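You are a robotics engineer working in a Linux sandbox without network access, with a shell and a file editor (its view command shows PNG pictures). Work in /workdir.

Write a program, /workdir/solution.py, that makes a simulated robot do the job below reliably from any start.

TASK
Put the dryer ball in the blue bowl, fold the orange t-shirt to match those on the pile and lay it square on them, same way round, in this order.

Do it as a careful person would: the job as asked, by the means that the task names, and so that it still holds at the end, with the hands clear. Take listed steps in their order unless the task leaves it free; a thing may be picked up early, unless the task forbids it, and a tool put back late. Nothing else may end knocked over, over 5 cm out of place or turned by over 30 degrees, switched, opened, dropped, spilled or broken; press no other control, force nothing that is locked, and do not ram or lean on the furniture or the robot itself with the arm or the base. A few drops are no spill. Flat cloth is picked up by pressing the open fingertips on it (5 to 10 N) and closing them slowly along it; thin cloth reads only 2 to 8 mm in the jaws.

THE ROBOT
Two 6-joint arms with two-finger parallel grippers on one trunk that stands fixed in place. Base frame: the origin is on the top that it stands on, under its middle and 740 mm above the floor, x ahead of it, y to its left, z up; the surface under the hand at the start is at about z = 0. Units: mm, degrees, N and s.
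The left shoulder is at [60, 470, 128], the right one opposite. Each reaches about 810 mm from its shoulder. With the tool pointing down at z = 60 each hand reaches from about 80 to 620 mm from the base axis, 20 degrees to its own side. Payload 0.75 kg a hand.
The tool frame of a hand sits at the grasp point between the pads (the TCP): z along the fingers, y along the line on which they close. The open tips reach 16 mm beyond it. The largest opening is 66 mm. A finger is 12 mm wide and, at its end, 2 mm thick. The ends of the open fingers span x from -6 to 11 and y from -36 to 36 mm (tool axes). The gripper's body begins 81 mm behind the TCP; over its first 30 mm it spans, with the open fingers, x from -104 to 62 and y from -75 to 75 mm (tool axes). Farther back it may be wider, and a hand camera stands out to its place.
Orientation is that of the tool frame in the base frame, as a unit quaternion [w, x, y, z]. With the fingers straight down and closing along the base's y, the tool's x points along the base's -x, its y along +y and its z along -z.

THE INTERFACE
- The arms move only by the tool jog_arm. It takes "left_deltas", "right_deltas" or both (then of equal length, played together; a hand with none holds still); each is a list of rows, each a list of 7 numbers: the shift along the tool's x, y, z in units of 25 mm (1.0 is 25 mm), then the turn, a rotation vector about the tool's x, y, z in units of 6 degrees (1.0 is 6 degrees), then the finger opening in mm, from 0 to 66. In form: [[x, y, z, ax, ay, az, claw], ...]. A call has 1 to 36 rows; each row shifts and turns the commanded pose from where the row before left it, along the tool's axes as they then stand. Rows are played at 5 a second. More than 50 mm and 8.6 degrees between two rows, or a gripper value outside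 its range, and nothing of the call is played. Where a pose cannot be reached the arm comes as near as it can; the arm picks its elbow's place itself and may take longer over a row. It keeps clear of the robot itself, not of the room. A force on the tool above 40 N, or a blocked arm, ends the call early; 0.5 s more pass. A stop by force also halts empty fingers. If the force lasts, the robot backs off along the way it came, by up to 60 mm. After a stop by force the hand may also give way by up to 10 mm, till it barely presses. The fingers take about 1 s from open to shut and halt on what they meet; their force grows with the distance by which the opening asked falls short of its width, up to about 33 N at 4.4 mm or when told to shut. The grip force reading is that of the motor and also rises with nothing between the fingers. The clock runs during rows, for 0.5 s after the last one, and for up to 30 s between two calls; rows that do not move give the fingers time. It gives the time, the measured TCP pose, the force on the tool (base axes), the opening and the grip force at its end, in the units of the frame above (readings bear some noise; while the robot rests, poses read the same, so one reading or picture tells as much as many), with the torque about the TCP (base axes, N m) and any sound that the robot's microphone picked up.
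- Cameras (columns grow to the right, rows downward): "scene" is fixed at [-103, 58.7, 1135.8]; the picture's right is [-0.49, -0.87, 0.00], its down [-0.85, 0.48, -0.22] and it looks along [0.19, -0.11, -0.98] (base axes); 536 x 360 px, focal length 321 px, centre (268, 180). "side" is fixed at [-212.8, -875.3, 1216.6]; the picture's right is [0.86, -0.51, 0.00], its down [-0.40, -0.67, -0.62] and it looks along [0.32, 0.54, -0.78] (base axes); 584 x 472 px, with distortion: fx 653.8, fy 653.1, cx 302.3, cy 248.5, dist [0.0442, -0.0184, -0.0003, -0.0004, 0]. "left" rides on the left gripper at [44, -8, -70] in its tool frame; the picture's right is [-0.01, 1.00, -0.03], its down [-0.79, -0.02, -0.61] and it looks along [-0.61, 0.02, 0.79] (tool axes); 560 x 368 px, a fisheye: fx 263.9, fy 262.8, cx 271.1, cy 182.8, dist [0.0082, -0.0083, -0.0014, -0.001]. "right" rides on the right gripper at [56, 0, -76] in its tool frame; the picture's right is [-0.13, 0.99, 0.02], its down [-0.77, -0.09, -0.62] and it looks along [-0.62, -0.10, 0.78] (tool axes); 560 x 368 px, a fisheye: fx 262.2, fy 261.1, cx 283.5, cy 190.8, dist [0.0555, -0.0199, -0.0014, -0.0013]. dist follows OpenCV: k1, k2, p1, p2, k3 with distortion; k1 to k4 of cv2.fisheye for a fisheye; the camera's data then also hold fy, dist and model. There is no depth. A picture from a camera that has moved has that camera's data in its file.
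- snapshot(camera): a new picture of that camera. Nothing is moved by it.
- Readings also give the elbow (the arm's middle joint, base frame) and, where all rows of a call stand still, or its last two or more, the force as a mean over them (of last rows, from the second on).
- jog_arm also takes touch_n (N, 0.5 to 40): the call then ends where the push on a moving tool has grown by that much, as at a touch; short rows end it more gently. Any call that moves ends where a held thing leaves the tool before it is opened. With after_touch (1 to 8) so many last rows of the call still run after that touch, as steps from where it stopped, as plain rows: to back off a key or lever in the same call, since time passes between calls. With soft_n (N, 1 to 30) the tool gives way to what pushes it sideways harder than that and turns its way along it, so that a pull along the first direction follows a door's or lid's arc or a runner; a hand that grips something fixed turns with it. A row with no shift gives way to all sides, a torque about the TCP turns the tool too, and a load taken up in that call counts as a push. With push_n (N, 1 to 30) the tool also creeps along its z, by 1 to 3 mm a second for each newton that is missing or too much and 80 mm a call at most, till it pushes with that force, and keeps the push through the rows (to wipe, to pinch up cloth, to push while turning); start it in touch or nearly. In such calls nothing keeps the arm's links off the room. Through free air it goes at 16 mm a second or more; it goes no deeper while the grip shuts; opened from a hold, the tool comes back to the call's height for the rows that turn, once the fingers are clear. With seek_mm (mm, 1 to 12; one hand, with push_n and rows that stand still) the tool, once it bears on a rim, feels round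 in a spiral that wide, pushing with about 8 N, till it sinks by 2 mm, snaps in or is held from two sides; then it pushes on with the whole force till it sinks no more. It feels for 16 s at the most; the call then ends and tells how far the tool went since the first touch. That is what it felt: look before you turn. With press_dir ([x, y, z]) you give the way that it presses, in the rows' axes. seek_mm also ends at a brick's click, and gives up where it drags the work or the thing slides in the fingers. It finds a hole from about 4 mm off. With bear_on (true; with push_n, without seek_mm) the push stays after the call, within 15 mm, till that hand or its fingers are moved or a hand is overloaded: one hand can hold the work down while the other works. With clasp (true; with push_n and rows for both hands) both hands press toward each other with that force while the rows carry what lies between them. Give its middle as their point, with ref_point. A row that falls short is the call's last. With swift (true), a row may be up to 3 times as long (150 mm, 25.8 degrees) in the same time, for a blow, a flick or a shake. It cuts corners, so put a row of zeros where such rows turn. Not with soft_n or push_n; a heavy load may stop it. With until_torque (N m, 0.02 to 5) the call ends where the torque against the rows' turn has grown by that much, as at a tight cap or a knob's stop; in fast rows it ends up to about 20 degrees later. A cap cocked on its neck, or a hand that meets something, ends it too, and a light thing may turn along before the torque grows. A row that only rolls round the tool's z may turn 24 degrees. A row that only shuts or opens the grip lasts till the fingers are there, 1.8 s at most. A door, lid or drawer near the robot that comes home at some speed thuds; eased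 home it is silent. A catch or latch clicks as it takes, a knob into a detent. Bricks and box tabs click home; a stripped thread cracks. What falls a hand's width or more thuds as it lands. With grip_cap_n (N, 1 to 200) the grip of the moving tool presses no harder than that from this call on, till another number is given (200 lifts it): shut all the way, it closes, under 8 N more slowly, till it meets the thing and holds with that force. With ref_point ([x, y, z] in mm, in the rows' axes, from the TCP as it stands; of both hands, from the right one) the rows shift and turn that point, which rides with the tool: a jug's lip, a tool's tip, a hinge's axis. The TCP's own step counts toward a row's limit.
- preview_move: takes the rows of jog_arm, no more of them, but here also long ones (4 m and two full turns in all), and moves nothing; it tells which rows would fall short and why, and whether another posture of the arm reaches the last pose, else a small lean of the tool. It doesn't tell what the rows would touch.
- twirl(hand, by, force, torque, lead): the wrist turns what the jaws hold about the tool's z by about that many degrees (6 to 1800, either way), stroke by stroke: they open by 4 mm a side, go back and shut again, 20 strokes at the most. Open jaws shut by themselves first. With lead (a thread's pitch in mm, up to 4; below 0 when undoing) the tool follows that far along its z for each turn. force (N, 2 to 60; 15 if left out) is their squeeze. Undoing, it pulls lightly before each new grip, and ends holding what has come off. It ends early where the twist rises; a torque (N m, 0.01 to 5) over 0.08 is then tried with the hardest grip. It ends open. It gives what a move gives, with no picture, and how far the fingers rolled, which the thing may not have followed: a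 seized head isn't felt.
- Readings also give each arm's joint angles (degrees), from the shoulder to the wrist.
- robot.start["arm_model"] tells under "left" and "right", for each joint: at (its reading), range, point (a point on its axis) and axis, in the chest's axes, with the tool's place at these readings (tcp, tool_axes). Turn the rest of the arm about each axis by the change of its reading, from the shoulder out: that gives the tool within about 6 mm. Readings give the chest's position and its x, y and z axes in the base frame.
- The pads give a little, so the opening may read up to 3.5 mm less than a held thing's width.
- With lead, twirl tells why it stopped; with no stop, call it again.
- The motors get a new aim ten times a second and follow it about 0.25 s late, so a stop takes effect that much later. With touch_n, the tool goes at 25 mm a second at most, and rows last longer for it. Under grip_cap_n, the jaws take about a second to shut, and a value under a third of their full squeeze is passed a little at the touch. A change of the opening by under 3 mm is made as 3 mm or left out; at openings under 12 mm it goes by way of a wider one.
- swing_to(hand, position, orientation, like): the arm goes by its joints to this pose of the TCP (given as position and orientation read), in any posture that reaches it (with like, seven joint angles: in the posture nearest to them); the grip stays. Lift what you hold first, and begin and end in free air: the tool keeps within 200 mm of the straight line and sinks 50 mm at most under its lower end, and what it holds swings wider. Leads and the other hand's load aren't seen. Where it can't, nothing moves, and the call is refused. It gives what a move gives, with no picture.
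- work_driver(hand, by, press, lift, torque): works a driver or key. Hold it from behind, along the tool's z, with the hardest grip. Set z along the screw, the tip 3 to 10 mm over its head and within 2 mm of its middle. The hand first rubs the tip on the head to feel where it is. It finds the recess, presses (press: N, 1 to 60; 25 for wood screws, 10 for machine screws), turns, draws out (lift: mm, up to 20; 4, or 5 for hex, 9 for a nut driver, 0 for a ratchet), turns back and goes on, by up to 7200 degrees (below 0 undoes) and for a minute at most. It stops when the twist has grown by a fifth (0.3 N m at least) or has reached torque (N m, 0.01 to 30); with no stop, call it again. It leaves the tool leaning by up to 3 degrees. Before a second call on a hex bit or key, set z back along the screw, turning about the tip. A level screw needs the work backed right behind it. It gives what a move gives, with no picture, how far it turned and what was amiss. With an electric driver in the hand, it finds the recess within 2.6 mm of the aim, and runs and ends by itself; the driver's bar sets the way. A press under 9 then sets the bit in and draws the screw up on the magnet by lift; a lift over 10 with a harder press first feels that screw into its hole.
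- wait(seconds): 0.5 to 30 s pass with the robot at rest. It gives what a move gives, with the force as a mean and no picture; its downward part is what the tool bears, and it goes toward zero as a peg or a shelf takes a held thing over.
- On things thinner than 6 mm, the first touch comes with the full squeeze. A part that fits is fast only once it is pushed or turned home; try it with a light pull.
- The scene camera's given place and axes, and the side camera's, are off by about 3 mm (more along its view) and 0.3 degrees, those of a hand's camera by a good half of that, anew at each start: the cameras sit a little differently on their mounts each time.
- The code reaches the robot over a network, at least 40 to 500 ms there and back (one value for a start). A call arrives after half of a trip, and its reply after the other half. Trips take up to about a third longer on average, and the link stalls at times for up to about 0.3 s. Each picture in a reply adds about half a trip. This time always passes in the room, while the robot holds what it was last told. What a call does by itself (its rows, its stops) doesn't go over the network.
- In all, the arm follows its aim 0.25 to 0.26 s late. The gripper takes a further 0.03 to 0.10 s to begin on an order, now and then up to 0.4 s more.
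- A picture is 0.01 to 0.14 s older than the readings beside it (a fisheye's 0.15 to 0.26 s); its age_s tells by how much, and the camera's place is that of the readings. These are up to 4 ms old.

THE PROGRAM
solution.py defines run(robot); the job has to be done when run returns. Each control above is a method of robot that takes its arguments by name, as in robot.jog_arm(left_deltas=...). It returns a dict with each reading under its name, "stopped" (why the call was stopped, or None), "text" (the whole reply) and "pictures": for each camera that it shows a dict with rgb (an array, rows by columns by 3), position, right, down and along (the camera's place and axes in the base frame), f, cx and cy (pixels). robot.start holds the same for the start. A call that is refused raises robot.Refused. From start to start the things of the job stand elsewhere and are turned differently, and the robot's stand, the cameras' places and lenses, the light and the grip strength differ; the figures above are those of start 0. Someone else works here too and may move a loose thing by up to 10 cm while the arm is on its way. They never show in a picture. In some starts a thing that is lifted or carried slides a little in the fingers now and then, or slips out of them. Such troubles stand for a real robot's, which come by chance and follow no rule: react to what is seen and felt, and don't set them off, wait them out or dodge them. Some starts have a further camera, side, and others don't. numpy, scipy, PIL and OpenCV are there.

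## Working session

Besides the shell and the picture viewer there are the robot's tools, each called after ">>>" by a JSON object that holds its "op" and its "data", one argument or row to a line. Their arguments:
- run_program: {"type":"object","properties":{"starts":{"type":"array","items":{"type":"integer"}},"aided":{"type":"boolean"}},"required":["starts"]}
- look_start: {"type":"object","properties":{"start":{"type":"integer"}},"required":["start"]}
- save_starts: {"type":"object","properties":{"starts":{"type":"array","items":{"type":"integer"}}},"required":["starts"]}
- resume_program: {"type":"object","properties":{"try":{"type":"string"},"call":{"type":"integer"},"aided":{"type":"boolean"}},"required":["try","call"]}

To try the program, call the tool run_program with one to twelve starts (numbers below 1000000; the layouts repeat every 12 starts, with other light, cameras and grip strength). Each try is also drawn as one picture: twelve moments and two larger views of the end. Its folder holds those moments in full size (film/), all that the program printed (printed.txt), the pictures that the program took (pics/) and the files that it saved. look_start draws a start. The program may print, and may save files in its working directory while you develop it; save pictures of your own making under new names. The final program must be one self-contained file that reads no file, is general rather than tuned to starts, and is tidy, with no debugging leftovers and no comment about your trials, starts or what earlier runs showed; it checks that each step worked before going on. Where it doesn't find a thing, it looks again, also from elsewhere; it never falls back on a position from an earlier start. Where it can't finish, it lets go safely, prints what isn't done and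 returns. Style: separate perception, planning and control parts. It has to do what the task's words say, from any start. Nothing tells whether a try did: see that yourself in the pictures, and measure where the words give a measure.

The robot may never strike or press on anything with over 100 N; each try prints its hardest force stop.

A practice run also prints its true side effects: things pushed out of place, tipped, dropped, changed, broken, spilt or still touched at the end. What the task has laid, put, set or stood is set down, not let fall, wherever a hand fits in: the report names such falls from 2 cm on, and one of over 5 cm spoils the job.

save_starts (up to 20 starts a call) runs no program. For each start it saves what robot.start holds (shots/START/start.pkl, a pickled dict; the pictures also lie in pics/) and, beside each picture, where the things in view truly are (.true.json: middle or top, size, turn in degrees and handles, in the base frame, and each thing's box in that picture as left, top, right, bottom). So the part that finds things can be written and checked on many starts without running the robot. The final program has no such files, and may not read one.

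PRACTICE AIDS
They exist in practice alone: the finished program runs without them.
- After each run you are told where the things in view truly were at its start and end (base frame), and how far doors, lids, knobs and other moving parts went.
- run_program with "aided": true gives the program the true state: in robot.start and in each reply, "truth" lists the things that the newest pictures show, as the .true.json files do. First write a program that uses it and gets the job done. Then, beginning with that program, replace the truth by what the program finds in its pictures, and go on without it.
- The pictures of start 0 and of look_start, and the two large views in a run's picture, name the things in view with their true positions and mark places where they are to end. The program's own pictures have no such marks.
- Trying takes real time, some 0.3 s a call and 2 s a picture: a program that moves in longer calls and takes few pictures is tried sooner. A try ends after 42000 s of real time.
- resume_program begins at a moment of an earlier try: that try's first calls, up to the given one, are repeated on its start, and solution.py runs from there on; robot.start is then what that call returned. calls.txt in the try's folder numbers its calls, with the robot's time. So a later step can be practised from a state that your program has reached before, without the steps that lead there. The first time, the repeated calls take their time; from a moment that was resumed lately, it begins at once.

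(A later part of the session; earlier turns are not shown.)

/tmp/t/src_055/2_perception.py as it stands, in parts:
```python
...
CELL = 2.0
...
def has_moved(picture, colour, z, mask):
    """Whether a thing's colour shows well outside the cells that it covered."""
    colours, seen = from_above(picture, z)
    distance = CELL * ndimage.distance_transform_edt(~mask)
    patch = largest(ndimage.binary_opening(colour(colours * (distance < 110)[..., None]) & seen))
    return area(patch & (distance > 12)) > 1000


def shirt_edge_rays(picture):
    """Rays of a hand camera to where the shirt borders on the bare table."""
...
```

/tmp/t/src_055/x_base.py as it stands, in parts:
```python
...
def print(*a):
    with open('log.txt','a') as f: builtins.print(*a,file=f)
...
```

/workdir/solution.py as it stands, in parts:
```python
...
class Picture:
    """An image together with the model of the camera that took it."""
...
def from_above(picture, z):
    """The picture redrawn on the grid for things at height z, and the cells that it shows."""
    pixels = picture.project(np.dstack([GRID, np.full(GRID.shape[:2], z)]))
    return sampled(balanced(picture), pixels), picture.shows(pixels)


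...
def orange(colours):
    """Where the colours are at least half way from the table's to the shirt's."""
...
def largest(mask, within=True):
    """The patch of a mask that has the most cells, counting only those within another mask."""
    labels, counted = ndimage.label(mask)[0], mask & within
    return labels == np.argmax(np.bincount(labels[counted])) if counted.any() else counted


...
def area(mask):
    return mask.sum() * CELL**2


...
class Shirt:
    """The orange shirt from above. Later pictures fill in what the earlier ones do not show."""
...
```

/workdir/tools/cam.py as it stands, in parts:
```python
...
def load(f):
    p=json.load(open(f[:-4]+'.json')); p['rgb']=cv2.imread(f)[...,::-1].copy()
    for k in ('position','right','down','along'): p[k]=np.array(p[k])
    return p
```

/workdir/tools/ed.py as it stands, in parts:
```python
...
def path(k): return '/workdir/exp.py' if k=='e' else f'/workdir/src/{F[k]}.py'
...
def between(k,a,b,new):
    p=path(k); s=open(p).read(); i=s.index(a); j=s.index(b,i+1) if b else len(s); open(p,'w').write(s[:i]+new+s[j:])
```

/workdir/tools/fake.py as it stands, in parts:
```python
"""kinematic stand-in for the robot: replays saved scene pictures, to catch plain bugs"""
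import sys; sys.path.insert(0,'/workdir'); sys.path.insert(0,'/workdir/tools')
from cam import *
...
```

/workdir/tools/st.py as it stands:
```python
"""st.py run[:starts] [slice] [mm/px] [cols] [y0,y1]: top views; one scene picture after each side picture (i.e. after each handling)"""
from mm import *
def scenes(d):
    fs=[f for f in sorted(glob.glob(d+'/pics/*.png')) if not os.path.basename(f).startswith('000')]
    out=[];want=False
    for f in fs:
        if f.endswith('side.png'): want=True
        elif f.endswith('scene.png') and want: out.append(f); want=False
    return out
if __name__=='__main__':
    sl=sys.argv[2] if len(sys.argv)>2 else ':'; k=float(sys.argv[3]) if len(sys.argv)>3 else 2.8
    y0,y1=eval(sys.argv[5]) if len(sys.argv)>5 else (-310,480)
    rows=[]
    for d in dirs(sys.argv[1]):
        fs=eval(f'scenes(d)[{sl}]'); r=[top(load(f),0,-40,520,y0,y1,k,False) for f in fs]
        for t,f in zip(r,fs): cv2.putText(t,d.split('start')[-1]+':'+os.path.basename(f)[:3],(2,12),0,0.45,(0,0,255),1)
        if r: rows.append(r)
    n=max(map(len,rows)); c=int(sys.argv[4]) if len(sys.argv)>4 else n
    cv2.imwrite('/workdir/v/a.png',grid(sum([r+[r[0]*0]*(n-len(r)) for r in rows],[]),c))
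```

>>> {"op": "run_program", "data": {
  "starts": [368,372,373,374,375,376,377,378,379,381,382,383]
}}

```text
start 368: the program ran to its end; ended at 440 s after 272 calls; force stops 0; side effects: none; picture: runs/055_start368/film.png
truly, at the start (base frame, mm): dryer ball middle [11.0, 204.0, 25.0], turned -77.0 degrees; blue bowl top [224.0, -253.0, 3.0], turned 101.0 degrees; orange t-shirt middle [243.0, 22.0, 20.0], its own corners (two of the hem, then the upper outer ends) [[284.0, 13.0, 1.0], [297.0, 34.0, 0.0], [236.0, 118.0, 0.0], [346.0, -69.0, 1.0]], the middle of its top edge [242.0, -27.0, 0.0], 29% lying open; enamel bowl middle [224.0, -253.0, 19.0], turned 101.0 degrees; folded t-shirt middle [305.0, 393.0, 51.0], turned 89.0 degrees; folded t-shirt middle [297.0, 386.0, 30.0], turned 90.0 degrees; folded t-shirt middle [305.0, 394.0, 9.0], turned 88.0 degrees
truly, at the end (base frame, mm): dryer ball middle [211.0, -247.0, 29.0], turned -79.0 degrees; blue bowl top [221.0, -249.0, 3.0], turned 105.0 degrees; orange t-shirt middle [313.0, 375.0, 75.0], its own corners (two of the hem, then the upper outer ends) [[249.0, 323.0, 64.0], [247.0, 413.0, 68.0], [313.0, 349.0, 82.0], [247.0, 364.0, 77.0]], the middle of its top edge [198.0, 381.0, 63.0], 27% lying open; folded t-shirt middle [305.0, 382.0, 51.0], turned 89.0 degrees; folded t-shirt middle [297.0, 375.0, 30.0], turned 91.0 degrees; folded t-shirt middle [302.0, 377.0, 9.0], turned 88.0 degrees; enamel bowl middle [221.0, -249.0, 19.0], turned 105.0 degrees; side brush middle [245.0, 907.0, 40.0], turned 88.0 degrees

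start 372: the program ran to its end; ended at 213 s after 137 calls; force stops 0; side effects: none; picture: runs/055_start372/film.png
truly, at the start (base frame, mm): dryer ball middle [100.0, 258.0, 27.0], turned 71.0 degrees; blue bowl top [272.0, -494.0, 3.0], turned 97.0 degrees; orange t-shirt middle [270.0, -110.0, 20.0], its own corners (two of the hem, then the upper outer ends) [[311.0, -109.0, 2.0], [319.0, -85.0, 1.0], [238.0, -19.0, 1.0], [392.0, -172.0, 1.0]], the middle of its top edge [281.0, -158.0, 1.0], 28% lying open; enamel bowl middle [272.0, -494.0, 19.0], turned 97.0 degrees; folded t-shirt middle [336.0, 383.0, 51.0], turned 91.0 degrees; folded t-shirt middle [328.0, 375.0, 30.0], turned 92.0 degrees; folded t-shirt middle [334.0, 384.0, 10.0], turned 89.0 degrees
truly, at the end (base frame, mm): dryer ball middle [273.0, -493.0, 31.0], turned -62.0 degrees; blue bowl top [272.0, -494.0, 3.0], turned 97.0 degrees; orange t-shirt middle [208.0, -8.0, 9.0], its own corners (two of the hem, then the upper outer ends) [[391.0, -153.0, 5.0], [381.0, 123.0, 11.0], [144.0, 207.0, 11.0], [158.0, -239.0, 10.0]], the middle of its top edge [215.0, -9.0, 3.0], 65% lying open; folded t-shirt middle [336.0, 383.0, 51.0], turned 91.0 degrees; enamel bowl middle [272.0, -494.0, 19.0], turned 97.0 degrees; folded t-shirt middle [328.0, 375.0, 30.0], turned 92.0 degrees; folded t-shirt middle [334.0, 384.0, 10.0], turned 89.0 degrees; side brush middle [265.0, 832.0, 41.0], turned 88.0 degrees; side brush middle [105.0, 838.0, 41.0], turned 88.0 degrees
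Not done: spreading the t-shirt out (the fingers did not catch the cloth).
Not done: folding the t-shirt's sides in.
Not done: folding the t-shirt in half.
Not done: laying the t-shirt on the pile.
Not done: squaring the t-shirt up on the pile.

start 373: the program ran to its end; ended at 397 s after 240 calls; force stops 0; side effects: none; picture: runs/055_start373/film.png
truly, at the start (base frame, mm): dryer ball middle [56.0, 200.0, 26.0], turned -123.0 degrees; blue bowl top [237.0, -402.0, 3.0], turned 83.0 degrees; orange t-shirt middle [157.0, -86.0, 20.0], its own corners (two of the hem, then the upper outer ends) [[199.0, -91.0, 2.0], [209.0, -69.0, 0.0], [139.0, 8.0, 0.0], [269.0, -166.0, 1.0]], the middle of its top edge [161.0, -135.0, 0.0], 28% lying open; enamel bowl middle [237.0, -402.0, 20.0], turned 83.0 degrees; folded t-shirt middle [291.0, 293.0, 51.0], turned 96.0 degrees; folded t-shirt middle [285.0, 283.0, 30.0], turned 97.0 degrees; folded t-shirt middle [289.0, 289.0, 9.0], turned 95.0 degrees
truly, at the end (base frame, mm): dryer ball middle [234.0, -401.0, 30.0], turned -128.0 degrees; blue bowl top [237.0, -402.0, 3.0], turned 83.0 degrees; orange t-shirt middle [302.0, 298.0, 74.0], its own corners (two of the hem, then the upper outer ends) [[225.0, 274.0, 75.0], [224.0, 299.0, 72.0], [290.0, 254.0, 75.0], [262.0, 340.0, 70.0]], the middle of its top edge [194.0, 270.0, 64.0], 27% lying open; enamel bowl middle [237.0, -402.0, 20.0], turned 83.0 degrees; folded t-shirt middle [295.0, 291.0, 51.0], turned 97.0 degrees; folded t-shirt middle [288.0, 282.0, 30.0], turned 98.0 degrees; folded t-shirt middle [293.0, 285.0, 9.0], turned 96.0 degrees; side brush middle [284.0, 767.0, 39.0], turned 84.0 degrees; side brush middle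 [125.0, 784.0, 39.0], turned 84.0 degrees

start 374: the program ran to its end; ended at 370 s after 242 calls; force stops 0; side effects: none; picture: runs/055_start374/film.png
truly, at the start (base frame, mm): dryer ball middle [105.0, 292.0, 21.0], turned 118.0 degrees; blue bowl top [294.0, -416.0, -2.0], turned 52.0 degrees; orange t-shirt middle [205.0, -49.0, 15.0], its own corners (two of the hem, then the upper outer ends) [[239.0, -72.0, -4.0], [259.0, -58.0, -4.0], [233.0, 43.0, -5.0], [267.0, -171.0, -4.0]], the middle of its top edge [185.0, -94.0, -5.0], 29% lying open; enamel bowl middle [294.0, -416.0, 13.0], turned 52.0 degrees; folded t-shirt middle [301.0, 358.0, 46.0], turned 93.0 degrees; folded t-shirt middle [294.0, 351.0, 25.0], turned 95.0 degrees; folded t-shirt middle [300.0, 360.0, 4.0], turned 92.0 degrees
truly, at the end (base frame, mm): dryer ball middle [287.0, -412.0, 25.0], turned 43.0 degrees; blue bowl top [294.0, -416.0, -2.0], turned 52.0 degrees; orange t-shirt middle [317.0, 348.0, 71.0], its own corners (two of the hem, then the upper outer ends) [[256.0, 315.0, 61.0], [242.0, 369.0, 61.0], [270.0, 383.0, 85.0], [259.0, 356.0, 66.0]], the middle of its top edge [202.0, 335.0, 58.0], 26% lying open; enamel bowl middle [294.0, -416.0, 13.0], turned 52.0 degrees; folded t-shirt middle [299.0, 355.0, 46.0], turned 99.0 degrees; folded t-shirt middle [293.0, 344.0, 25.0], turned 100.0 degrees; folded t-shirt middle [297.0, 350.0, 4.0], turned 98.0 degrees; side brush middle [196.0, 818.0, 36.0], turned 92.0 degrees

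start 375: the program ran to its end; ended at 507 s after 264 calls; force stops 0; side effects: none; picture: runs/055_start375/film.png
truly, at the start (base frame, mm): dryer ball middle [18.0, 328.0, 21.0], turned -59.0 degrees; blue bowl top [158.0, -292.0, 0.0], turned 103.0 degrees; orange t-shirt middle [242.0, -38.0, 17.0], its own corners (two of the hem, then the upper outer ends) [[281.0, -51.0, -1.0], [296.0, -32.0, -2.0], [244.0, 59.0, -3.0], [334.0, -139.0, -2.0]], the middle of its top edge [235.0, -86.0, -3.0], 29% lying open; folded t-shirt middle [233.0, 254.0, 48.0], turned 107.0 degrees; folded t-shirt middle [229.0, 243.0, 27.0], turned 108.0 degrees; folded t-shirt middle [232.0, 250.0, 6.0], turned 105.0 degrees; enamel bowl middle [158.0, -292.0, 17.0], turned 103.0 degrees
truly, at the end (base frame, mm): dryer ball middle [163.0, -297.0, 25.0], turned -96.0 degrees; blue bowl top [158.0, -293.0, 0.0], turned 103.0 degrees; orange t-shirt middle [306.0, -42.0, 10.0], its own corners (two of the hem, then the upper outer ends) [[382.0, -57.0, 14.0], [387.0, -29.0, 14.0], [339.0, -75.0, 1.0], [360.0, -23.0, 17.0]], the middle of its top edge [430.0, -52.0, -2.0], 29% lying open; folded t-shirt middle [224.0, 280.0, 48.0], turned 107.0 degrees; folded t-shirt middle [220.0, 269.0, 27.0], turned 108.0 degrees; folded t-shirt middle [224.0, 275.0, 6.0], turned 106.0 degrees; enamel bowl middle [158.0, -293.0, 17.0], turned 103.0 degrees; side brush middle [139.0, 863.0, 34.0], turned 95.0 degrees
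Not done: laying the t-shirt on the pile (a move was cut short (out of reach)).
Not done: squaring the t-shirt up on the pile.
Not done: leaving the pile in its place (a move was cut short (out of reach)).

start 376: the program ran to its end; ended at 387 s after 246 calls; force stops 0; side effects: none; picture: runs/055_start376/film.png
truly, at the start (base frame, mm): dryer ball middle [73.0, 311.0, 24.0], turned 72.0 degrees; blue bowl top [357.0, -252.0, 4.0], turned 75.0 degrees; orange t-shirt middle [249.0, 45.0, 21.0], its own corners (two of the hem, then the upper outer ends) [[280.0, 17.0, 2.0], [301.0, 28.0, 1.0], [290.0, 132.0, 1.0], [293.0, -85.0, 2.0]], the middle of its top edge [224.0, 3.0, 1.0], 28% lying open; folded t-shirt middle [284.0, 332.0, 52.0], turned 89.0 degrees; folded t-shirt middle [276.0, 326.0, 31.0], turned 90.0 degrees; enamel bowl middle [357.0, -252.0, 20.0], turned 75.0 degrees; folded t-shirt middle [283.0, 334.0, 10.0], turned 88.0 degrees
truly, at the end (base frame, mm): dryer ball middle [348.0, -247.0, 28.0], turned 46.0 degrees; blue bowl top [355.0, -249.0, 4.0], turned 77.0 degrees; orange t-shirt middle [299.0, 328.0, 77.0], its own corners (two of the hem, then the upper outer ends) [[227.0, 306.0, 69.0], [249.0, 345.0, 73.0], [286.0, 275.0, 83.0], [276.0, 388.0, 77.0]], the middle of its top edge [176.0, 331.0, 64.0], 25% lying open; folded t-shirt middle [285.0, 331.0, 52.0], turned 92.0 degrees; folded t-shirt middle [282.0, 324.0, 31.0], turned 89.0 degrees; folded t-shirt middle [289.0, 330.0, 10.0], turned 86.0 degrees; enamel bowl middle [355.0, -249.0, 20.0], turned 77.0 degrees

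start 377: the program ran to its end; ended at 416 s after 248 calls; force stops 0; side effects: none; picture: runs/055_start377/film.png
truly, at the start (base frame, mm): dryer ball middle [72.0, 268.0, 24.0], turned 17.0 degrees; blue bowl top [266.0, -323.0, 2.0], turned 69.0 degrees; orange t-shirt middle [296.0, -90.0, 18.0], its own corners (two of the hem, then the upper outer ends) [[328.0, -117.0, 0.0], [349.0, -104.0, -1.0], [333.0, -1.0, -1.0], [346.0, -218.0, -1.0]], the middle of its top edge [272.0, -133.0, -1.0], 29% lying open; folded t-shirt middle [307.0, 313.0, 50.0], turned 84.0 degrees; folded t-shirt middle [301.0, 312.0, 28.0], turned 85.0 degrees; folded t-shirt middle [308.0, 320.0, 8.0], turned 82.0 degrees; enamel bowl middle [266.0, -323.0, 17.0], turned 69.0 degrees
truly, at the end (base frame, mm): dryer ball middle [258.0, -327.0, 27.0], turned -27.0 degrees; blue bowl top [266.0, -323.0, 2.0], turned 69.0 degrees; orange t-shirt middle [318.0, 312.0, 74.0], its own corners (two of the hem, then the upper outer ends) [[250.0, 294.0, 62.0], [259.0, 337.0, 69.0], [313.0, 275.0, 73.0], [270.0, 326.0, 78.0]], the middle of its top edge [228.0, 310.0, 62.0], 25% lying open; folded t-shirt middle [309.0, 310.0, 50.0], turned 87.0 degrees; folded t-shirt middle [303.0, 307.0, 28.0], turned 88.0 degrees; enamel bowl middle [266.0, -323.0, 17.0], turned 69.0 degrees; folded t-shirt middle [309.0, 314.0, 8.0], turned 85.0 degrees; side brush middle [228.0, 834.0, 35.0], turned 89.0 degrees

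start 378: the program ran to its end; ended at 376 s after 227 calls; force stops 0; side effects: none; picture: runs/055_start378/film.png
truly, at the start (base frame, mm): dryer ball middle [23.0, 187.0, 17.0], turned -88.0 degrees; blue bowl top [365.0, -310.0, -6.0], turned 94.0 degrees; orange t-shirt middle [180.0, -134.0, 11.0], its own corners (two of the hem, then the upper outer ends) [[211.0, -162.0, -7.0], [232.0, -150.0, -8.0], [219.0, -46.0, -9.0], [226.0, -264.0, -8.0]], the middle of its top edge [155.0, -177.0, -8.0], 28% lying open; enamel bowl middle [365.0, -310.0, 11.0], turned 94.0 degrees; folded t-shirt middle [312.0, 358.0, 42.0], turned 102.0 degrees; folded t-shirt middle [307.0, 350.0, 21.0], turned 103.0 degrees; folded t-shirt middle [311.0, 355.0, 0.0], turned 100.0 degrees
truly, at the end (base frame, mm): dryer ball middle [359.0, -304.0, 21.0], turned -121.0 degrees; blue bowl top [364.0, -306.0, -6.0], turned 97.0 degrees; orange t-shirt middle [321.0, 361.0, 67.0], its own corners (two of the hem, then the upper outer ends) [[245.0, 316.0, 59.0], [242.0, 359.0, 62.0], [303.0, 331.0, 76.0], [288.0, 419.0, 62.0]], the middle of its top edge [207.0, 329.0, 54.0], 26% lying open; folded t-shirt middle [312.0, 357.0, 42.0], turned 101.0 degrees; folded t-shirt middle [307.0, 349.0, 21.0], turned 103.0 degrees; folded t-shirt middle [311.0, 350.0, 0.0], turned 100.0 degrees; enamel bowl middle [364.0, -306.0, 11.0], turned 97.0 degrees; side brush middle [273.0, 803.0, 33.0], turned 87.0 degrees; side brush middle [113.0, 812.0, 33.0], turned 87.0 degrees

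start 379: the program ran to its end; ended at 409 s after 249 calls; force stops 0; side effects: none; picture: runs/055_start379/film.png
truly, at the start (base frame, mm): dryer ball middle [33.0, 269.0, 16.0], turned -140.0 degrees; blue bowl top [150.0, -222.0, -6.0], turned 103.0 degrees; orange t-shirt middle [242.0, 55.0, 11.0], its own corners (two of the hem, then the upper outer ends) [[281.0, 40.0, -7.0], [297.0, 59.0, -8.0], [248.0, 151.0, -9.0], [330.0, -50.0, -8.0]], the middle of its top edge [233.0, 7.0, -8.0], 29% lying open; folded t-shirt middle [318.0, 385.0, 42.0], turned 100.0 degrees; folded t-shirt middle [312.0, 374.0, 21.0], turned 101.0 degrees; folded t-shirt middle [316.0, 382.0, 0.0], turned 98.0 degrees; enamel bowl middle [150.0, -222.0, 9.0], turned 103.0 degrees
truly, at the end (base frame, mm): dryer ball middle [151.0, -226.0, 20.0], turned -137.0 degrees; blue bowl top [150.0, -222.0, -6.0], turned 103.0 degrees; orange t-shirt middle [320.0, 385.0, 66.0], its own corners (two of the hem, then the upper outer ends) [[253.0, 343.0, 60.0], [250.0, 370.0, 62.0], [316.0, 325.0, 71.0], [270.0, 435.0, 61.0]], the middle of its top edge [208.0, 356.0, 54.0], 26% lying open; folded t-shirt middle [314.0, 381.0, 42.0], turned 102.0 degrees; folded t-shirt middle [309.0, 372.0, 21.0], turned 104.0 degrees; folded t-shirt middle [313.0, 374.0, 0.0], turned 102.0 degrees; enamel bowl middle [150.0, -222.0, 9.0], turned 103.0 degrees

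start 381: the program ran to its end; ended at 374 s after 214 calls; force stops 0; side effects: none; picture: runs/055_start381/film.png
truly, at the start (base frame, mm): dryer ball middle [-4.0, 279.0, 23.0], turned 82.0 degrees; blue bowl top [240.0, -349.0, 2.0], turned 61.0 degrees; orange t-shirt middle [230.0, 13.0, 19.0], its own corners (two of the hem, then the upper outer ends) [[270.0, 0.0, 1.0], [285.0, 20.0, -1.0], [231.0, 109.0, -1.0], [325.0, -87.0, 0.0]], the middle of its top edge [225.0, -36.0, -1.0], 29% lying open; enamel bowl middle [240.0, -349.0, 18.0], turned 61.0 degrees; folded t-shirt middle [204.0, 274.0, 50.0], turned 92.0 degrees; folded t-shirt middle [196.0, 268.0, 29.0], turned 93.0 degrees; folded t-shirt middle [204.0, 277.0, 8.0], turned 90.0 degrees
truly, at the end (base frame, mm): dryer ball middle [239.0, -345.0, 27.0], turned 61.0 degrees; blue bowl top [240.0, -349.0, 2.0], turned 61.0 degrees; orange t-shirt middle [217.0, 271.0, 75.0], its own corners (two of the hem, then the upper outer ends) [[139.0, 279.0, 69.0], [133.0, 295.0, 70.0], [211.0, 259.0, 92.0], [183.0, 241.0, 90.0]], the middle of its top edge [107.0, 270.0, 62.0], 25% lying open; enamel bowl middle [240.0, -349.0, 18.0], turned 61.0 degrees; folded t-shirt middle [204.0, 274.0, 50.0], turned 92.0 degrees; folded t-shirt middle [196.0, 268.0, 29.0], turned 93.0 degrees; folded t-shirt middle [204.0, 277.0, 8.0], turned 90.0 degrees; side brush middle [192.0, 840.0, 39.0], turned 91.0 degrees

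start 382: the program ran to its end; ended at 386 s after 239 calls; force stops 0; side effects: none; picture: runs/055_start382/film.png
truly, at the start (base frame, mm): dryer ball middle [-5.0, 331.0, 19.0], turned 40.0 degrees; blue bowl top [257.0, -308.0, -2.0], turned 53.0 degrees; orange t-shirt middle [179.0, -21.0, 15.0], its own corners (two of the hem, then the upper outer ends) [[221.0, -27.0, -3.0], [232.0, -6.0, -4.0], [165.0, 74.0, -5.0], [289.0, -104.0, -4.0]], the middle of its top edge [182.0, -70.0, -4.0], 29% lying open; enamel bowl middle [257.0, -308.0, 15.0], turned 53.0 degrees; folded t-shirt middle [281.0, 317.0, 46.0], turned 80.0 degrees; folded t-shirt middle [275.0, 320.0, 25.0], turned 81.0 degrees; folded t-shirt middle [282.0, 324.0, 4.0], turned 79.0 degrees
truly, at the end (base frame, mm): dryer ball middle [251.0, -305.0, 23.0], turned 105.0 degrees; blue bowl top [256.0, -306.0, -2.0], turned 55.0 degrees; orange t-shirt middle [288.0, 313.0, 70.0], its own corners (two of the hem, then the upper outer ends) [[212.0, 308.0, 64.0], [219.0, 351.0, 67.0], [284.0, 271.0, 75.0], [235.0, 268.0, 80.0]], the middle of its top edge [177.0, 346.0, 66.0], 27% lying open; folded t-shirt middle [281.0, 317.0, 46.0], turned 80.0 degrees; folded t-shirt middle [275.0, 320.0, 25.0], turned 81.0 degrees; folded t-shirt middle [282.0, 324.0, 4.0], turned 79.0 degrees; enamel bowl middle [256.0, -306.0, 15.0], turned 55.0 degrees; side brush middle [211.0, 829.0, 36.0], turned 90.0 degrees

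start 383: the program ran to its end; ended at 604 s after 330 calls; force stops 1, the hardest at 41 N; side effects: none; picture: runs/055_start383/film.png
truly, at the start (base frame, mm): dryer ball middle [52.0, 163.0, 23.0], turned 119.0 degrees; blue bowl top [221.0, -325.0, 0.0], turned 64.0 degrees; orange t-shirt middle [160.0, -83.0, 17.0], its own corners (two of the hem, then the upper outer ends) [[192.0, -110.0, -1.0], [213.0, -98.0, -3.0], [197.0, 6.0, -3.0], [210.0, -211.0, -2.0]], the middle of its top edge [136.0, -127.0, -3.0], 29% lying open; enamel bowl middle [221.0, -325.0, 17.0], turned 64.0 degrees; folded t-shirt middle [272.0, 296.0, 48.0], turned 105.0 degrees; folded t-shirt middle [267.0, 287.0, 27.0], turned 106.0 degrees; folded t-shirt middle [271.0, 292.0, 6.0], turned 104.0 degrees
truly, at the end (base frame, mm): dryer ball middle [221.0, -323.0, 27.0], turned 127.0 degrees; blue bowl top [221.0, -325.0, 0.0], turned 64.0 degrees; orange t-shirt middle [293.0, 329.0, 71.0], its own corners (two of the hem, then the upper outer ends) [[240.0, 294.0, 61.0], [195.0, 363.0, 66.0], [287.0, 290.0, 83.0], [244.0, 284.0, 79.0]], the middle of its top edge [186.0, 279.0, 60.0], 28% lying open; folded t-shirt middle [270.0, 304.0, 48.0], turned 111.0 degrees; folded t-shirt middle [270.0, 300.0, 27.0], turned 112.0 degrees; folded t-shirt middle [276.0, 301.0, 6.0], turned 110.0 degrees; enamel bowl middle [221.0, -325.0, 17.0], turned 64.0 degrees; side brush middle [192.0, 838.0, 34.0], turned 91.0 degrees
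```

```bash
cd /workdir; tools/sum 055 | cut -c1-420; grep -n "SETBACK\|MISS\|!!" runs/055_start372/log.txt | cut -c1-260; grep -n -A22 "spread_shirt\|handle/take" runs/055_start372/log.txt | sed -n 14,50p | cut -c1-170
```

```text
368 L240 W183 -> L228 W188 a1 [-9 -3]
372 Not done: spreading the t-shirt out (the fingers did not catch the cloth). Not done: folding the t-shirt's sides in. Not done: folding the t-shirt in half. Not done: laying the t-shirt on the pile. Not done: squaring the t-shirt up on the pile. -> L289 W431 a-3 [-116 -389] MOVED orange;MOVED orange;MOVED orange;MOVED orange;MOVED orange;SETBACK the fingers did not catch the cloth ['persist', 'spread_shirt', 'ha;M
373 L231 W187 -> L230 W188 a3 [0 9] final L234 W187 a3 [-1 2] SETBACK (out of reach) ['handle', 'lay', 'move', '_play'];
374 L241 W178 -> L231 W183 a-2 [ 3 -15] final L229 W188 a1 [ 4 -9]
375 Not done: laying the t-shirt on the pile (a move was cut short (out of reach)). Not done: squaring the t-shirt up on the pile. Not done: leaving the pile in its place (a move was cut short (out of reach)). L236 W193 -> L223 W182 a-23 [ -26 -323] SETBACK (out of reach) ['feel_table', 'travel', 'move', '_play'];SETBACK (out of reach) ['slide_pile', 'feel_table', 'move', '_play'];SETBACK (out of reach) ['park', 'tra
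376 L242 W173 -> L240 W182 a5 [-14 12] final L242 W177 a1 [-7 1]
377 L232 W180 -> L215 W191 a2 [5 6]
378 L233 W171 -> L229 W185 a0 [0 1]
379 L234 W170 -> L233 W177 a6 [-9 0] final L234 W178 a3 [-5 1]
381 L230 W173 -> L216 W185 a-4 [ 0 -2] SETBACK ( 2 (right hand): the held thing left the tool; the commanded pose;
382 L236 W184 -> L223 W199 a-1 [-3 3] SETBACK the fingers missed the dryer ball ['attempt', 'persist', 'put_ball_;
383 L245 W185 -> L239 W202 a2 [ 5 17] final L249 W199 a2 [ 1 10] SETBACK ( 5 (right hand): the force on the tool passed its limit at 41 N (;MISS;
90:SETBACK the fingers did not catch the cloth ['persist', 'spread_shirt', 'handle', 'take']
116:SETBACK the fingers did not catch the cloth ['persist', 'spread_shirt', 'handle', 'take']
74-body Body(frame=F([409.  -16.6],179.0), width=np.float64(304.4144426992732), match=np.float64(0.82474899000302))
75:[84 136s/334] handle/take l[401 106 45] e[2 2 5] F[1 0 2] w39.8 L10 | r[ 395 -149 44] e[-1 1 4] F[3 2 3] w36.7 L10
76-MOVED orange
77-[86 139s/337] look_at_shirt/park l[341 499 194] e[ 1 -1 -4] F[6 1 0] w39.8 L1 | r[ 337 -498 193] e[-3 2 -5] F[ 1 0 -5] w36.7 L0
78-body Body(frame=F([409.  -16.5],179.0), width=np.float64(304.61871022788966), match=np.float64(0.8247015299102188))
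79:[89 143s/341] handle/take l[393 102 47] e[-3 2 7] F[ 0 -2 4] w46.8 L10 | r[ 395 -147 44] e[ 1 -1 4] F[1 0 4] w45.2 L10
80-MOVED orange
81-[91 147s/343] look_at_shirt/park l[334 499 196] e[-6 -1 -2] F[ 0 0 -3] w46.8 L1 | r[ 336 -499 197] e[-4 1 -1] F[ 0 0 -5] w45.2 L1
82-body Body(frame=F([409.  -16.7],179.0), width=np.float64(304.3320971909552), match=np.float64(0.825136823911807))
83:[94 151s/347] handle/take l[397 99 47] e[0 3 8] F[1 0 3] w49.9 L10 | r[ 393 -146 44] e[ 0 -1 4] F[1 2 4] w48.4 L11
84-MOVED orange
85-[96 155s/349] look_at_shirt/park l[340 498 195] e[ 0 -2 -3] F[6 0 0] w49.9 L1 | r[ 336 -502 193] e[-4 -2 -5] F[ 1 0 -4] w48.4 L1
86-body Body(frame=F([409.  -16.6],179.0), width=np.float64(304.39455341659976), match=np.float64(0.8240319201302616))
87:[99 159s/353] handle/take l[394 99 43] e[-2 1 3] F[ 1 -1 3] w49.9 L10 | r[ 391 -146 45] e[-2 -1 5] F[1 1 3] w48.4 L10
88-MOVED orange
89-[101 162s/356] look_at_shirt/park l[336 499 192] e[-4 -1 -6] F[ 1 0 -4] w49.9 L1 | r[ 337 -504 197] e[-3 -4 -1] F[ 1 0 -4] w48.4 L0
90:SETBACK the fingers did not catch the cloth ['persist', 'spread_shirt', 'handle', 'take']
91-NOTE free_hands ^^^^^^^^^^^^^^^^^^^^^   File "solution.py", line 1634, in handle     self.lay(self.take(plan, *sight).paths)              ~~~~~~~~~^^^^^^^^^^^^^^   Fil
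92-found the pile Box(frame=F([340.6 379.8],1.0), length=np.float64(216.89436228575445), width=np.float64(178.9043483556182))
93-found the blue bowl Round(centre=array([ 272. , -495.7]), radius=59.37310028076172)
94-found the table's edge F([485.3 -25.4],-3.0)
95-body Body(frame=F([409.  -16.6],179.0), width=np.float64(304.37770311019267), match=np.float64(0.8252957563151316))
96-body Body(frame=F([409.  -16.6],179.0), width=np.float64(304.5482131556216), match=np.float64(0.8239955991577234))
97:[108 170s/365] handle/take l[403 106 44] e[ 1 -1 4] F[0 0 3] w30.4 L10 | r[ 399 -159 46] e[-1 -4 6] F[2 1 4] w29.6 L10
98-MOVED orange
99-[110 174s/368] look_at_shirt/park l[340 498 193] e[ 0 -2 -5] F[ 2 1 -3] w30.4 L1 | r[ 339 -497 194] e[-1 3 -4] F[ 1 0 -4] w29.6 L1
100-body Body(frame=F([409.  -16.5],179.0), width=np.float64(304.63122445115863), match=np.float64(0.8244462531339276))
101:[113 178s/372] handle/take l[399 108 47] e[1 2 7] F[0 0 3] w38.2 L10 | r[ 395 -151 45] e[-1 -1 5] F[2 0 2] w35.6 L10
102-MOVED orange
103-[115 181s/374] look_at_shirt/park l[340 498 195] e[ 0 -2 -3] F[ 4 0 -2] w38.2 L1 | r[ 335 -500 196] e[-5 0 -2] F[ 2 0 -4] w35.6 L0
104-body Body(frame=F([409.  -16.5],179.0), width=np.float64(304.63018966809443), match=np.float64(0.8241651625813247))
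105:[118 186s/378] handle/take l[396 98 47] e[-3 1 7] F[1 0 3] w47.3 L10 | r[ 393 -148 44] e[-1 -2 4] F[2 1 4] w44.7 L10
106-MOVED orange
107-[120 189s/381] look_at_shirt/park l[338 497 195] e[-2 -3 -3] F[ 7 -1 1] w47.3 L1 | r[ 338 -501 194] e[-2 -1 -4] F[ 3 -1 -2] w44.7 L0
108-body Body(frame=F([409.  -16.6],179.0), width=np.float64(304.5482131556216), match=np.float64(0.8241593129407602))
109:[123 193s/384] handle/take l[393 94 43] e[-4 -2 3] F[ 1 -1 3] w50.2 L10 | r[ 391 -148 46] e[-2 -3 6] F[1 1 5] w50.7 L10
110-MOVED orange
```

```bash
cd /workdir; rm -f v/a.png; python - <<'E'
import sys; sys.path.insert(0,'/workdir/tools'); sys.path.insert(0,'/workdir')
from st import *
import solution as S; S.log=lambda *a:0
from scipy import ndimage
d='/workdir/runs/055_start372'
al=sorted(glob.glob(d+'/pics/*_scene.png')); i=al.index(scenes(d)[0]); f1,f2=al[i+1],al[i+2]; print(f1,f2)
P1,P2=S.Picture(load(f1)),S.Picture(load(f2)); sh=S.Shirt([P1])
c,seen=S.from_above(P2,4); dist=2*ndimage.distance_transform_edt(~sh.mask)
patch=S.largest(ndimage.binary_opening(S.orange(c*(dist<110)[...,None])&seen))
bad=patch&(dist>12); print(S.area(bad),np.percentile(c[bad],[10,50,90],axis=0).round(2),np.median(c[patch&sh.mask],0))
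v=lambda c:np.uint8(np.clip(c*190,0,255))[::-1,::-1,::-1][:380,110:510]
o=c.copy(); o[bad]=(0,1,0)
cv2.imwrite('/workdir/v/a.png',np.hstack([v(S.from_above(P1,4)[0]),v(c),v(o),cv2.resize(cv2.imread(f2),(560,380))]))
E
```

```text
/workdir/runs/055_start372/pics/093_scene.png /workdir/runs/055_start372/pics/095_scene.png
1092.0 [[1.  0.7 0.5]
 [1.1 0.8 0.6]
 [1.1 0.8 0.7]] [1.1 0.7 0.4]
```

View /workdir/v/a.png

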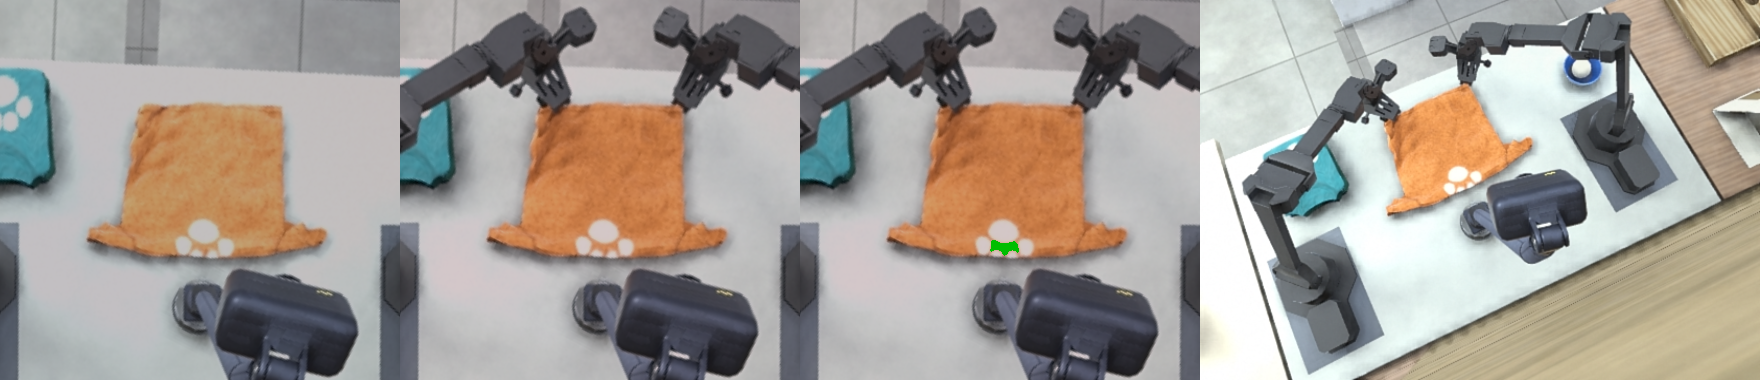

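```bash
cd /workdir/tools; python - <<'E'
from ed import *
between('q','def has_moved(','def shirt_edge_rays(','''def has_moved(picture, colour, z, mask):
    """Whether a thing's colour shows well outside the cells that it covered, and their bays."""
    colours, seen = from_above(picture, z)
    around = CELL * ndimage.distance_transform_edt(~mask) < 110
    outside = CELL * ndimage.distance_transform_edt(around) < 110 - 12
    patch = largest(ndimage.binary_opening(colour(colours * around[..., None]) & seen))
    return area(patch & outside) > 1000


''')
E
cd ..; cat tools/ed.py; grep -n -A12 "^def has_moved" src/2_perception.py; n=$(grep -n "!!" runs/055_start375/log.txt | head -1 | cut -d: -f1); sed -n "$((n-10)),$((n+26))p" runs/055_start375/log.txt | grep -v NOTE | cut -c1-330; grep -B2 "!!" runs/055_start373/log.txt | cut -c1-400
```

```text
import os
F={'g':'1_geometry','q':'2_perception','p':'3_planning','c':'4_control','t':'5_task','x':'x_debug'}
def path(k): return '/workdir/exp.py' if k=='e' else f'/workdir/src/{F[k]}.py'
def sub(k,a,b,c=1):
    p=path(k); s=open(p).read(); assert a in s,(p,a); open(p,'w').write(s.replace(a,b,c))
def between(k,a,b,new):
    p=path(k); s=open(p).read(); i=s.index(a); j=s.index(b,i+1) if b else len(s); open(p,'w').write(s[:i]+new+s[j:])
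283:def has_moved(picture, colour, z, mask):
284-    """Whether a thing's colour shows well outside the cells that it covered, and their bays."""
285-    colours, seen = from_above(picture, z)
286-    around = CELL * ndimage.distance_transform_edt(~mask) < 110
287-    outside = CELL * ndimage.distance_transform_edt(around) < 110 - 12
288-    patch = largest(ndimage.binary_opening(colour(colours * around[..., None]) & seen))
289-    return area(patch & outside) > 1000
290-
291-
292-def shirt_edge_rays(picture):
293-    """Rays of a hand camera to where the shirt borders on the bare table."""
294-    colours = cv2.GaussianBlur(balanced(picture), (0, 0), 1.0)
295-    cloth = ndimage.binary_opening(orange(colours), iterations=2)
   beyond -1
   beyond -1
   beyond 2
   beyond 6
   beyond 16
   beyond 26
   beyond 36
PROF parcel L236 W193
[234 427s/1275] bring_pile_in_reach/slide_pile l[210 409 48] e[1 1 4] F[1 1 3] w15.2 L37
[235 431s/1278] slide_pile/feel_table l[211 410 38] e[ 1 1 13] F[2 0 4] w15.2 L37
   !! ["left hand out of reach, approached as far as the arm can: row 15 (row 15: the arm would meet the robot's body; short by 10.0 mm and 0.0 degrees)"]
SETBACK a move was cut short (out of reach) ['feel_table', 'travel', 'move', '_play']
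[236 435s/1280] free_hands/park l[335 499 196] e[-5 -1 -1] F[-6 0 -5] w15.2 L4
PROF parcel L236 W193
found the pile Box(frame=F([232.  270.1],18.0), length=np.float64(213.46809224196008), width=np.float64(176.43610046944025))
shift 27.722858626043593
   beyond -1
   beyond -1
   beyond -1
   beyond -1
   beyond -1
   beyond -1
   beyond -1
   beyond -1
   beyond 2
   beyond 12
   beyond 22
   beyond 32
   beyond 38
PROF parcel L236 W193
[240 447s/1297] bring_pile_in_reach/slide_pile l[210 408 48] e[ 0 -1 4] F[2 1 3] w15.2 L37
[241 451s/1300] slide_pile/feel_table l[212 408 30] e[2 0 5] F[2 1 3] w15.2 L37
[242 452s/1301] slide_pile/feel_table l[211 408 29] e[2 0 9] F[2 2 3] w15.2 L37
   !! ["left hand out of reach, approached as far as the arm can: row 1 (row 1: the arm would meet the robot's body; short by 5.0 mm and 0.0 degrees)"]
SETBACK a move was cut short (out of reach) ['slide_pile', 'feel_table', 'move', '_play']
[243 453s/1301] free_hands/park l[211 408 28] e[-128 -92 -168] F[1 0 5] w15.2 L37
[71 111s/200] take/pinch l[123 16 4] e[ 2 -3 9] F[1 0 8] w3.2 L1 | r[ 245 -163 1] e[2 3 9] F[-2 -3 13] w4.8 L1
[72 117s/297] handle/lay l[149 149 20] e[-1 -2 5] F[ 0 -2 4] w3.0 L21 | r[ 151 -275 23] e[1 0 8] F[1 0 4] w4.8 L20
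   !! ["right hand out of reach, approached as far as the arm can: row 27 (row 27: the arm would meet the robot's body; short by 5.0 mm and 0.0 degrees)"]
```

```bash
cd /workdir; for r in 049_start327 050_start339 053_start351 054_start363 054_start371 055_start383 055_start376; do echo $r; grep -m1 "bring_pile_in_reach/slide_pile" runs/$r/log.txt | cut -c1-120; done; grep -h "out of reach, appr" runs/0[45]*/log.txt | sed 's/row [0-9]*/row/g' | cut -c1-170 | sort | uniq -c | sort -rn | head; grep -l "out of reach, appr" runs/0[45]*/log.txt; n=$(grep -n "!!" runs/055_start375/log.txt | head -2 | tail -1 | cut -d: -f1); sed -n "$((n+2)),$((n+60))p" runs/055_start375/log.txt | grep -v "NOTE\|beyond" | cut -c1-200 | head -24; sed -n 126,209p src/1_geometry.py
```

```text
049_start327
[187 304s/1156] bring_pile_in_reach/slide_pile l[208 407 48] e[ 2 -1 4] F[1 2 3] w15.4 L37
050_start339
[193 361s/1371] bring_pile_in_reach/slide_pile l[208 423 49] e[1 1 4] F[1 2 4] w16.2 L35
053_start351
[188 301s/1307] bring_pile_in_reach/slide_pile l[202 412 48] e[-1 0 4] F[1 2 4] w13.6 L39
054_start363
[192 307s/1147] bring_pile_in_reach/slide_pile l[201 417 48] e[0 2 4] F[1 2 3] w13.8 L38
054_start371
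[184 302s/1226] bring_pile_in_reach/slide_pile l[256 434 50] e[-1 1 5] F[1 2 3] w57.1 L29
055_start383
[204 358s/1447] bring_pile_in_reach/slide_pile l[271 461 49] e[ 1 -2 4] F[1 1 3] w65.9 L29
055_start376
[181 279s/1207] bring_pile_in_reach/slide_pile l[307 477 47] e[1 1 2] F[1 1 4] w65.6 L29
      2    !! ["left hand out of reach, approached as far as the arm can: row (row: the arm would meet the robot's body; short by 13.0 mm and 0.0 degrees)"]
      2    !! ["left hand out of reach, approached as far as the arm can: row (row: the arm would meet the robot's body; short by 11.0 mm and 0.0 degrees)"]
      2    !! ["left hand out of reach, approached as far as the arm can: row (row: the arm would meet the robot's body; short by 10.0 mm and 0.0 degrees)"]
      1    !! ["right hand out of reach, approached as far as the arm can: row (row: the arm would meet the robot's body; short by 5.0 mm and 0.0 degrees)"]
      1    !! ["left hand out of reach, approached as far as the arm can: row (row: the arm would meet the robot's body; short by 7.0 mm and 0.0 degrees)"]
      1    !! ["left hand out of reach, approached as far as the arm can: row (row: the arm would meet the robot's body; short by 6.0 mm and 0.0 degrees)"]
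      1    !! ["left hand out of reach, approached as far as the arm can: row (row: the arm would meet the robot's body; short by 5.0 mm and 0.0 degrees)"]
      1    !! ["left hand out of reach, approached as far as the arm can: row (row: the arm would meet the robot's body; short by 40.0 mm and 1.0 degrees)"]
      1    !! ["left hand out of reach, approached as far as the arm can: row (row: the arm would meet the robot's body; short by 12.0 mm and 0.0 degrees)"]
runs/042_start289/log.txt
runs/055_start373/log.txt
runs/055_start375/log.txt
[243 453s/1301] free_hands/park l[211 408 28] e[-128 -92 -168] F[1 0 5] w15.2 L37
   !! ["left hand out of reach, approached as far as the arm can: row 1 (row 1: the arm would meet the robot's body; short by 40.0 mm and 1.0 degrees)"]
SETBACK a move was cut short (out of reach) ['park', 'travel', 'move', '_play']
[244 454s/1302] free_hands/swing_aside l[211 408 28] e[ 1 -1 2] F[1 1 4] w15.2 L37 | r[ 335 -499 196] e[-5 1 -2] F[-4 1 -3] w23.6 L2
[245 457s/1304] free_hands/park l[336 499 196] e[-4 -1 -1] F[-6 0 -4] w15.2 L4
PROF parcel L236 W193
found the pile Box(frame=F([232.  270.2],18.0), length=np.float64(213.39945822662358), width=np.float64(176.59009041734885))
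shift 27.764717061921832
PROF parcel L236 W193
[249 470s/1321] bring_pile_in_reach/slide_pile l[210 408 47] e[1 0 3] F[2 2 4] w15.2 L37
[250 473s/1323] slide_pile/feel_table l[212 408 39] e[ 2 0 14] F[2 1 4] w15.2 L37
   !! ["left hand out of reach, approached as far as the arm can: row 15 (row 15: the arm would meet the robot's body; short by 11.0 mm and 0.0 degrees)"]
SETBACK a move was cut short (out of reach) ['feel_table', 'travel', 'move', '_play']
[251 477s/1326] free_hands/park l[336 497 195] e[-4 -3 -2] F[-5 -1 -5] w15.2 L4
found the pile Box(frame=F([232.  270.1],18.1), length=np.float64(213.56194153722308), width=np.float64(176.3239071226674))
shift 27.691471821490126
[253 481s/1329] put_pile_back/slide_pile l[210 407 48] e[ 0 -1 4] F[1 0 4] w15.2 L37
[254 485s/1332] slide_pile/feel_table l[210 407 41] e[ 1 -1 16] F[2 1 4] w15.2 L37
   !! ["left hand out of reach, approached as far as the arm can: row 15 (row 15: the arm would meet the robot's body; short by 12.0 mm and 0.0 degrees)"]
SETBACK a move was cut short (out of reach) ['feel_table', 'travel', 'move', '_play']
[255 488s/1334] free_hands/park l[336 500 194] e[-4 0 -3] F[-6 -1 -4] w15.2 L4
found the pile Box(frame=F([231.7 270.1],18.2), length=np.float64(213.956414062949), width=np.float64(176.44614878880122))
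shift 27.742455675147788
[257 492s/1337] put_pile_back/slide_pile l[211 408 46] e[2 0 2] F[2 2 3] w15.2 L37
ARM_FEET = [Box(Frame((5, 470 * side), 0), 320, 220) for side in SIDE.values()]


class Posture:
    """The elbow-up posture of an arm for a pose of its fingertips."""

    def __init__(self, hand, tip, turn):
        _, closing, fingers = turn.as_matrix().T
        shoulder = SHOULDER[hand]
        wrist = np.asarray(tip, float) - WRIST_TO_TIP * fingers
        span = wrist - shoulder
        self.stretch = float(np.linalg.norm(span))
        length = min(self.stretch, UPPER_ARM + FOREARM - 0.1)
        rise = np.arctan2(span[2], np.hypot(span[0], span[1]))
        upper = rise + np.arccos((UPPER_ARM**2 + length**2 - FOREARM**2) / (2 * UPPER_ARM * length))
        outward = unit(at_height(span, 0))
        hinge = np.cross(UP, outward)
        elbow = shoulder + UPPER_ARM * (np.cos(upper) * outward + np.sin(upper) * UP)
        forearm = unit(wrist - elbow)
        wrist_hinge = unit(np.cross(forearm, fingers))
        self.upper_arm_rise = np.degrees(upper)
        self.wrist_bend = np.degrees(np.arccos(np.clip(forearm @ fingers, -1, 1)))
        self.bent_down = np.cross(forearm, fingers) @ hinge > -0.15
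        self.roll = np.degrees(np.arctan2(np.cross(wrist_hinge, closing) @ fingers,
                                          wrist_hinge @ closing))
        self.axes = np.array([UP, hinge, hinge, forearm, wrist_hinge, fingers])
        self.pivots = np.array([shoulder, shoulder, elbow, wrist, wrist, wrist])

    def feasible(self):
        return (self.stretch < 595 and self.upper_arm_rise > 10 and self.bent_down
                and 20 < self.wrist_bend < 123 and abs(self.roll) < 172)

    def twists(self):
        """The hand's twist (turn, shift) for an offset of each joint and of the arm's foot."""
        return np.block([[self.axes.T, np.zeros((3, 3))],
                         [np.cross(self.pivots, self.axes).T, np.eye(3)]])


class Picture:
    """An image together with the model of the camera that took it."""

    def __init__(self, data):
        self.rgb = np.asarray(data["rgb"], np.float32)
        self.position = np.array(data["position"], float)
        self.axes = np.array([data["right"], data["down"], data["along"]], float)
        self.focal = np.array([data["f"], data.get("fy", data["f"])], float)
        self.centre = np.array([data["cx"], data["cy"]], float) - 0.5
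        self.fisheye = data.get("model") == "fisheye"
        self.dist = np.array(data.get("dist", np.zeros(5)), float)

    def displace(self, spin, shift):
        self.position = self.position + shift + np.cross(spin, self.position)
        self.axes = Rotation.from_rotvec(spin).apply(self.axes)

    def project(self, points):
        """Pixels of the points; far outside the image for those that the lens does not show."""
        x, y, z = np.moveaxis((np.asarray(points, float) - self.position) @ self.axes.T, -1, 0)
        k = self.dist
        radius = np.maximum(np.hypot(x, y), 1e-9)
        angle = np.arctan2(radius, z)
        if self.fisheye:
            scale = angle * np.polyval([*k[3::-1], 1.0], angle**2) / radius
            a, b = x * scale, y * scale
        else:
            x, y = x / np.maximum(z, 1.0), y / np.maximum(z, 1.0)
            r2 = x * x + y * y
            scale = 1 + r2 * (k[0] + r2 * (k[1] + r2 * k[4]))
            a = x * scale + 2 * k[2] * x * y + k[3] * (r2 + 2 * x * x)
            b = y * scale + 2 * k[3] * x * y + k[2] * (r2 + 2 * y * y)
        pixels = np.stack([a, b], -1) * self.focal + self.centre
        return np.where((angle < 0.98)[..., None], pixels, -1e4)

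    def shows(self, pixels, margin=2):
        size = np.array(self.rgb.shape[1::-1])
        return np.all((pixels >= margin) & (pixels <= size - 1 - margin), axis=-1)

    def rays(self, pixels):
        points = ((np.asarray(pixels, float) - self.centre) / self.focal).reshape(-1, 1, 2)
        undistort = cv2.fisheye.undistortPoints if self.fisheye else cv2.undistortPoints
        flat = undistort(points, np.eye(3), self.dist).reshape(-1, 2)
        rays = np.column_stack([flat, np.ones(len(flat))]) @ self.axes
        return rays / np.linalg.norm(rays, axis=1, keepdims=True)
```

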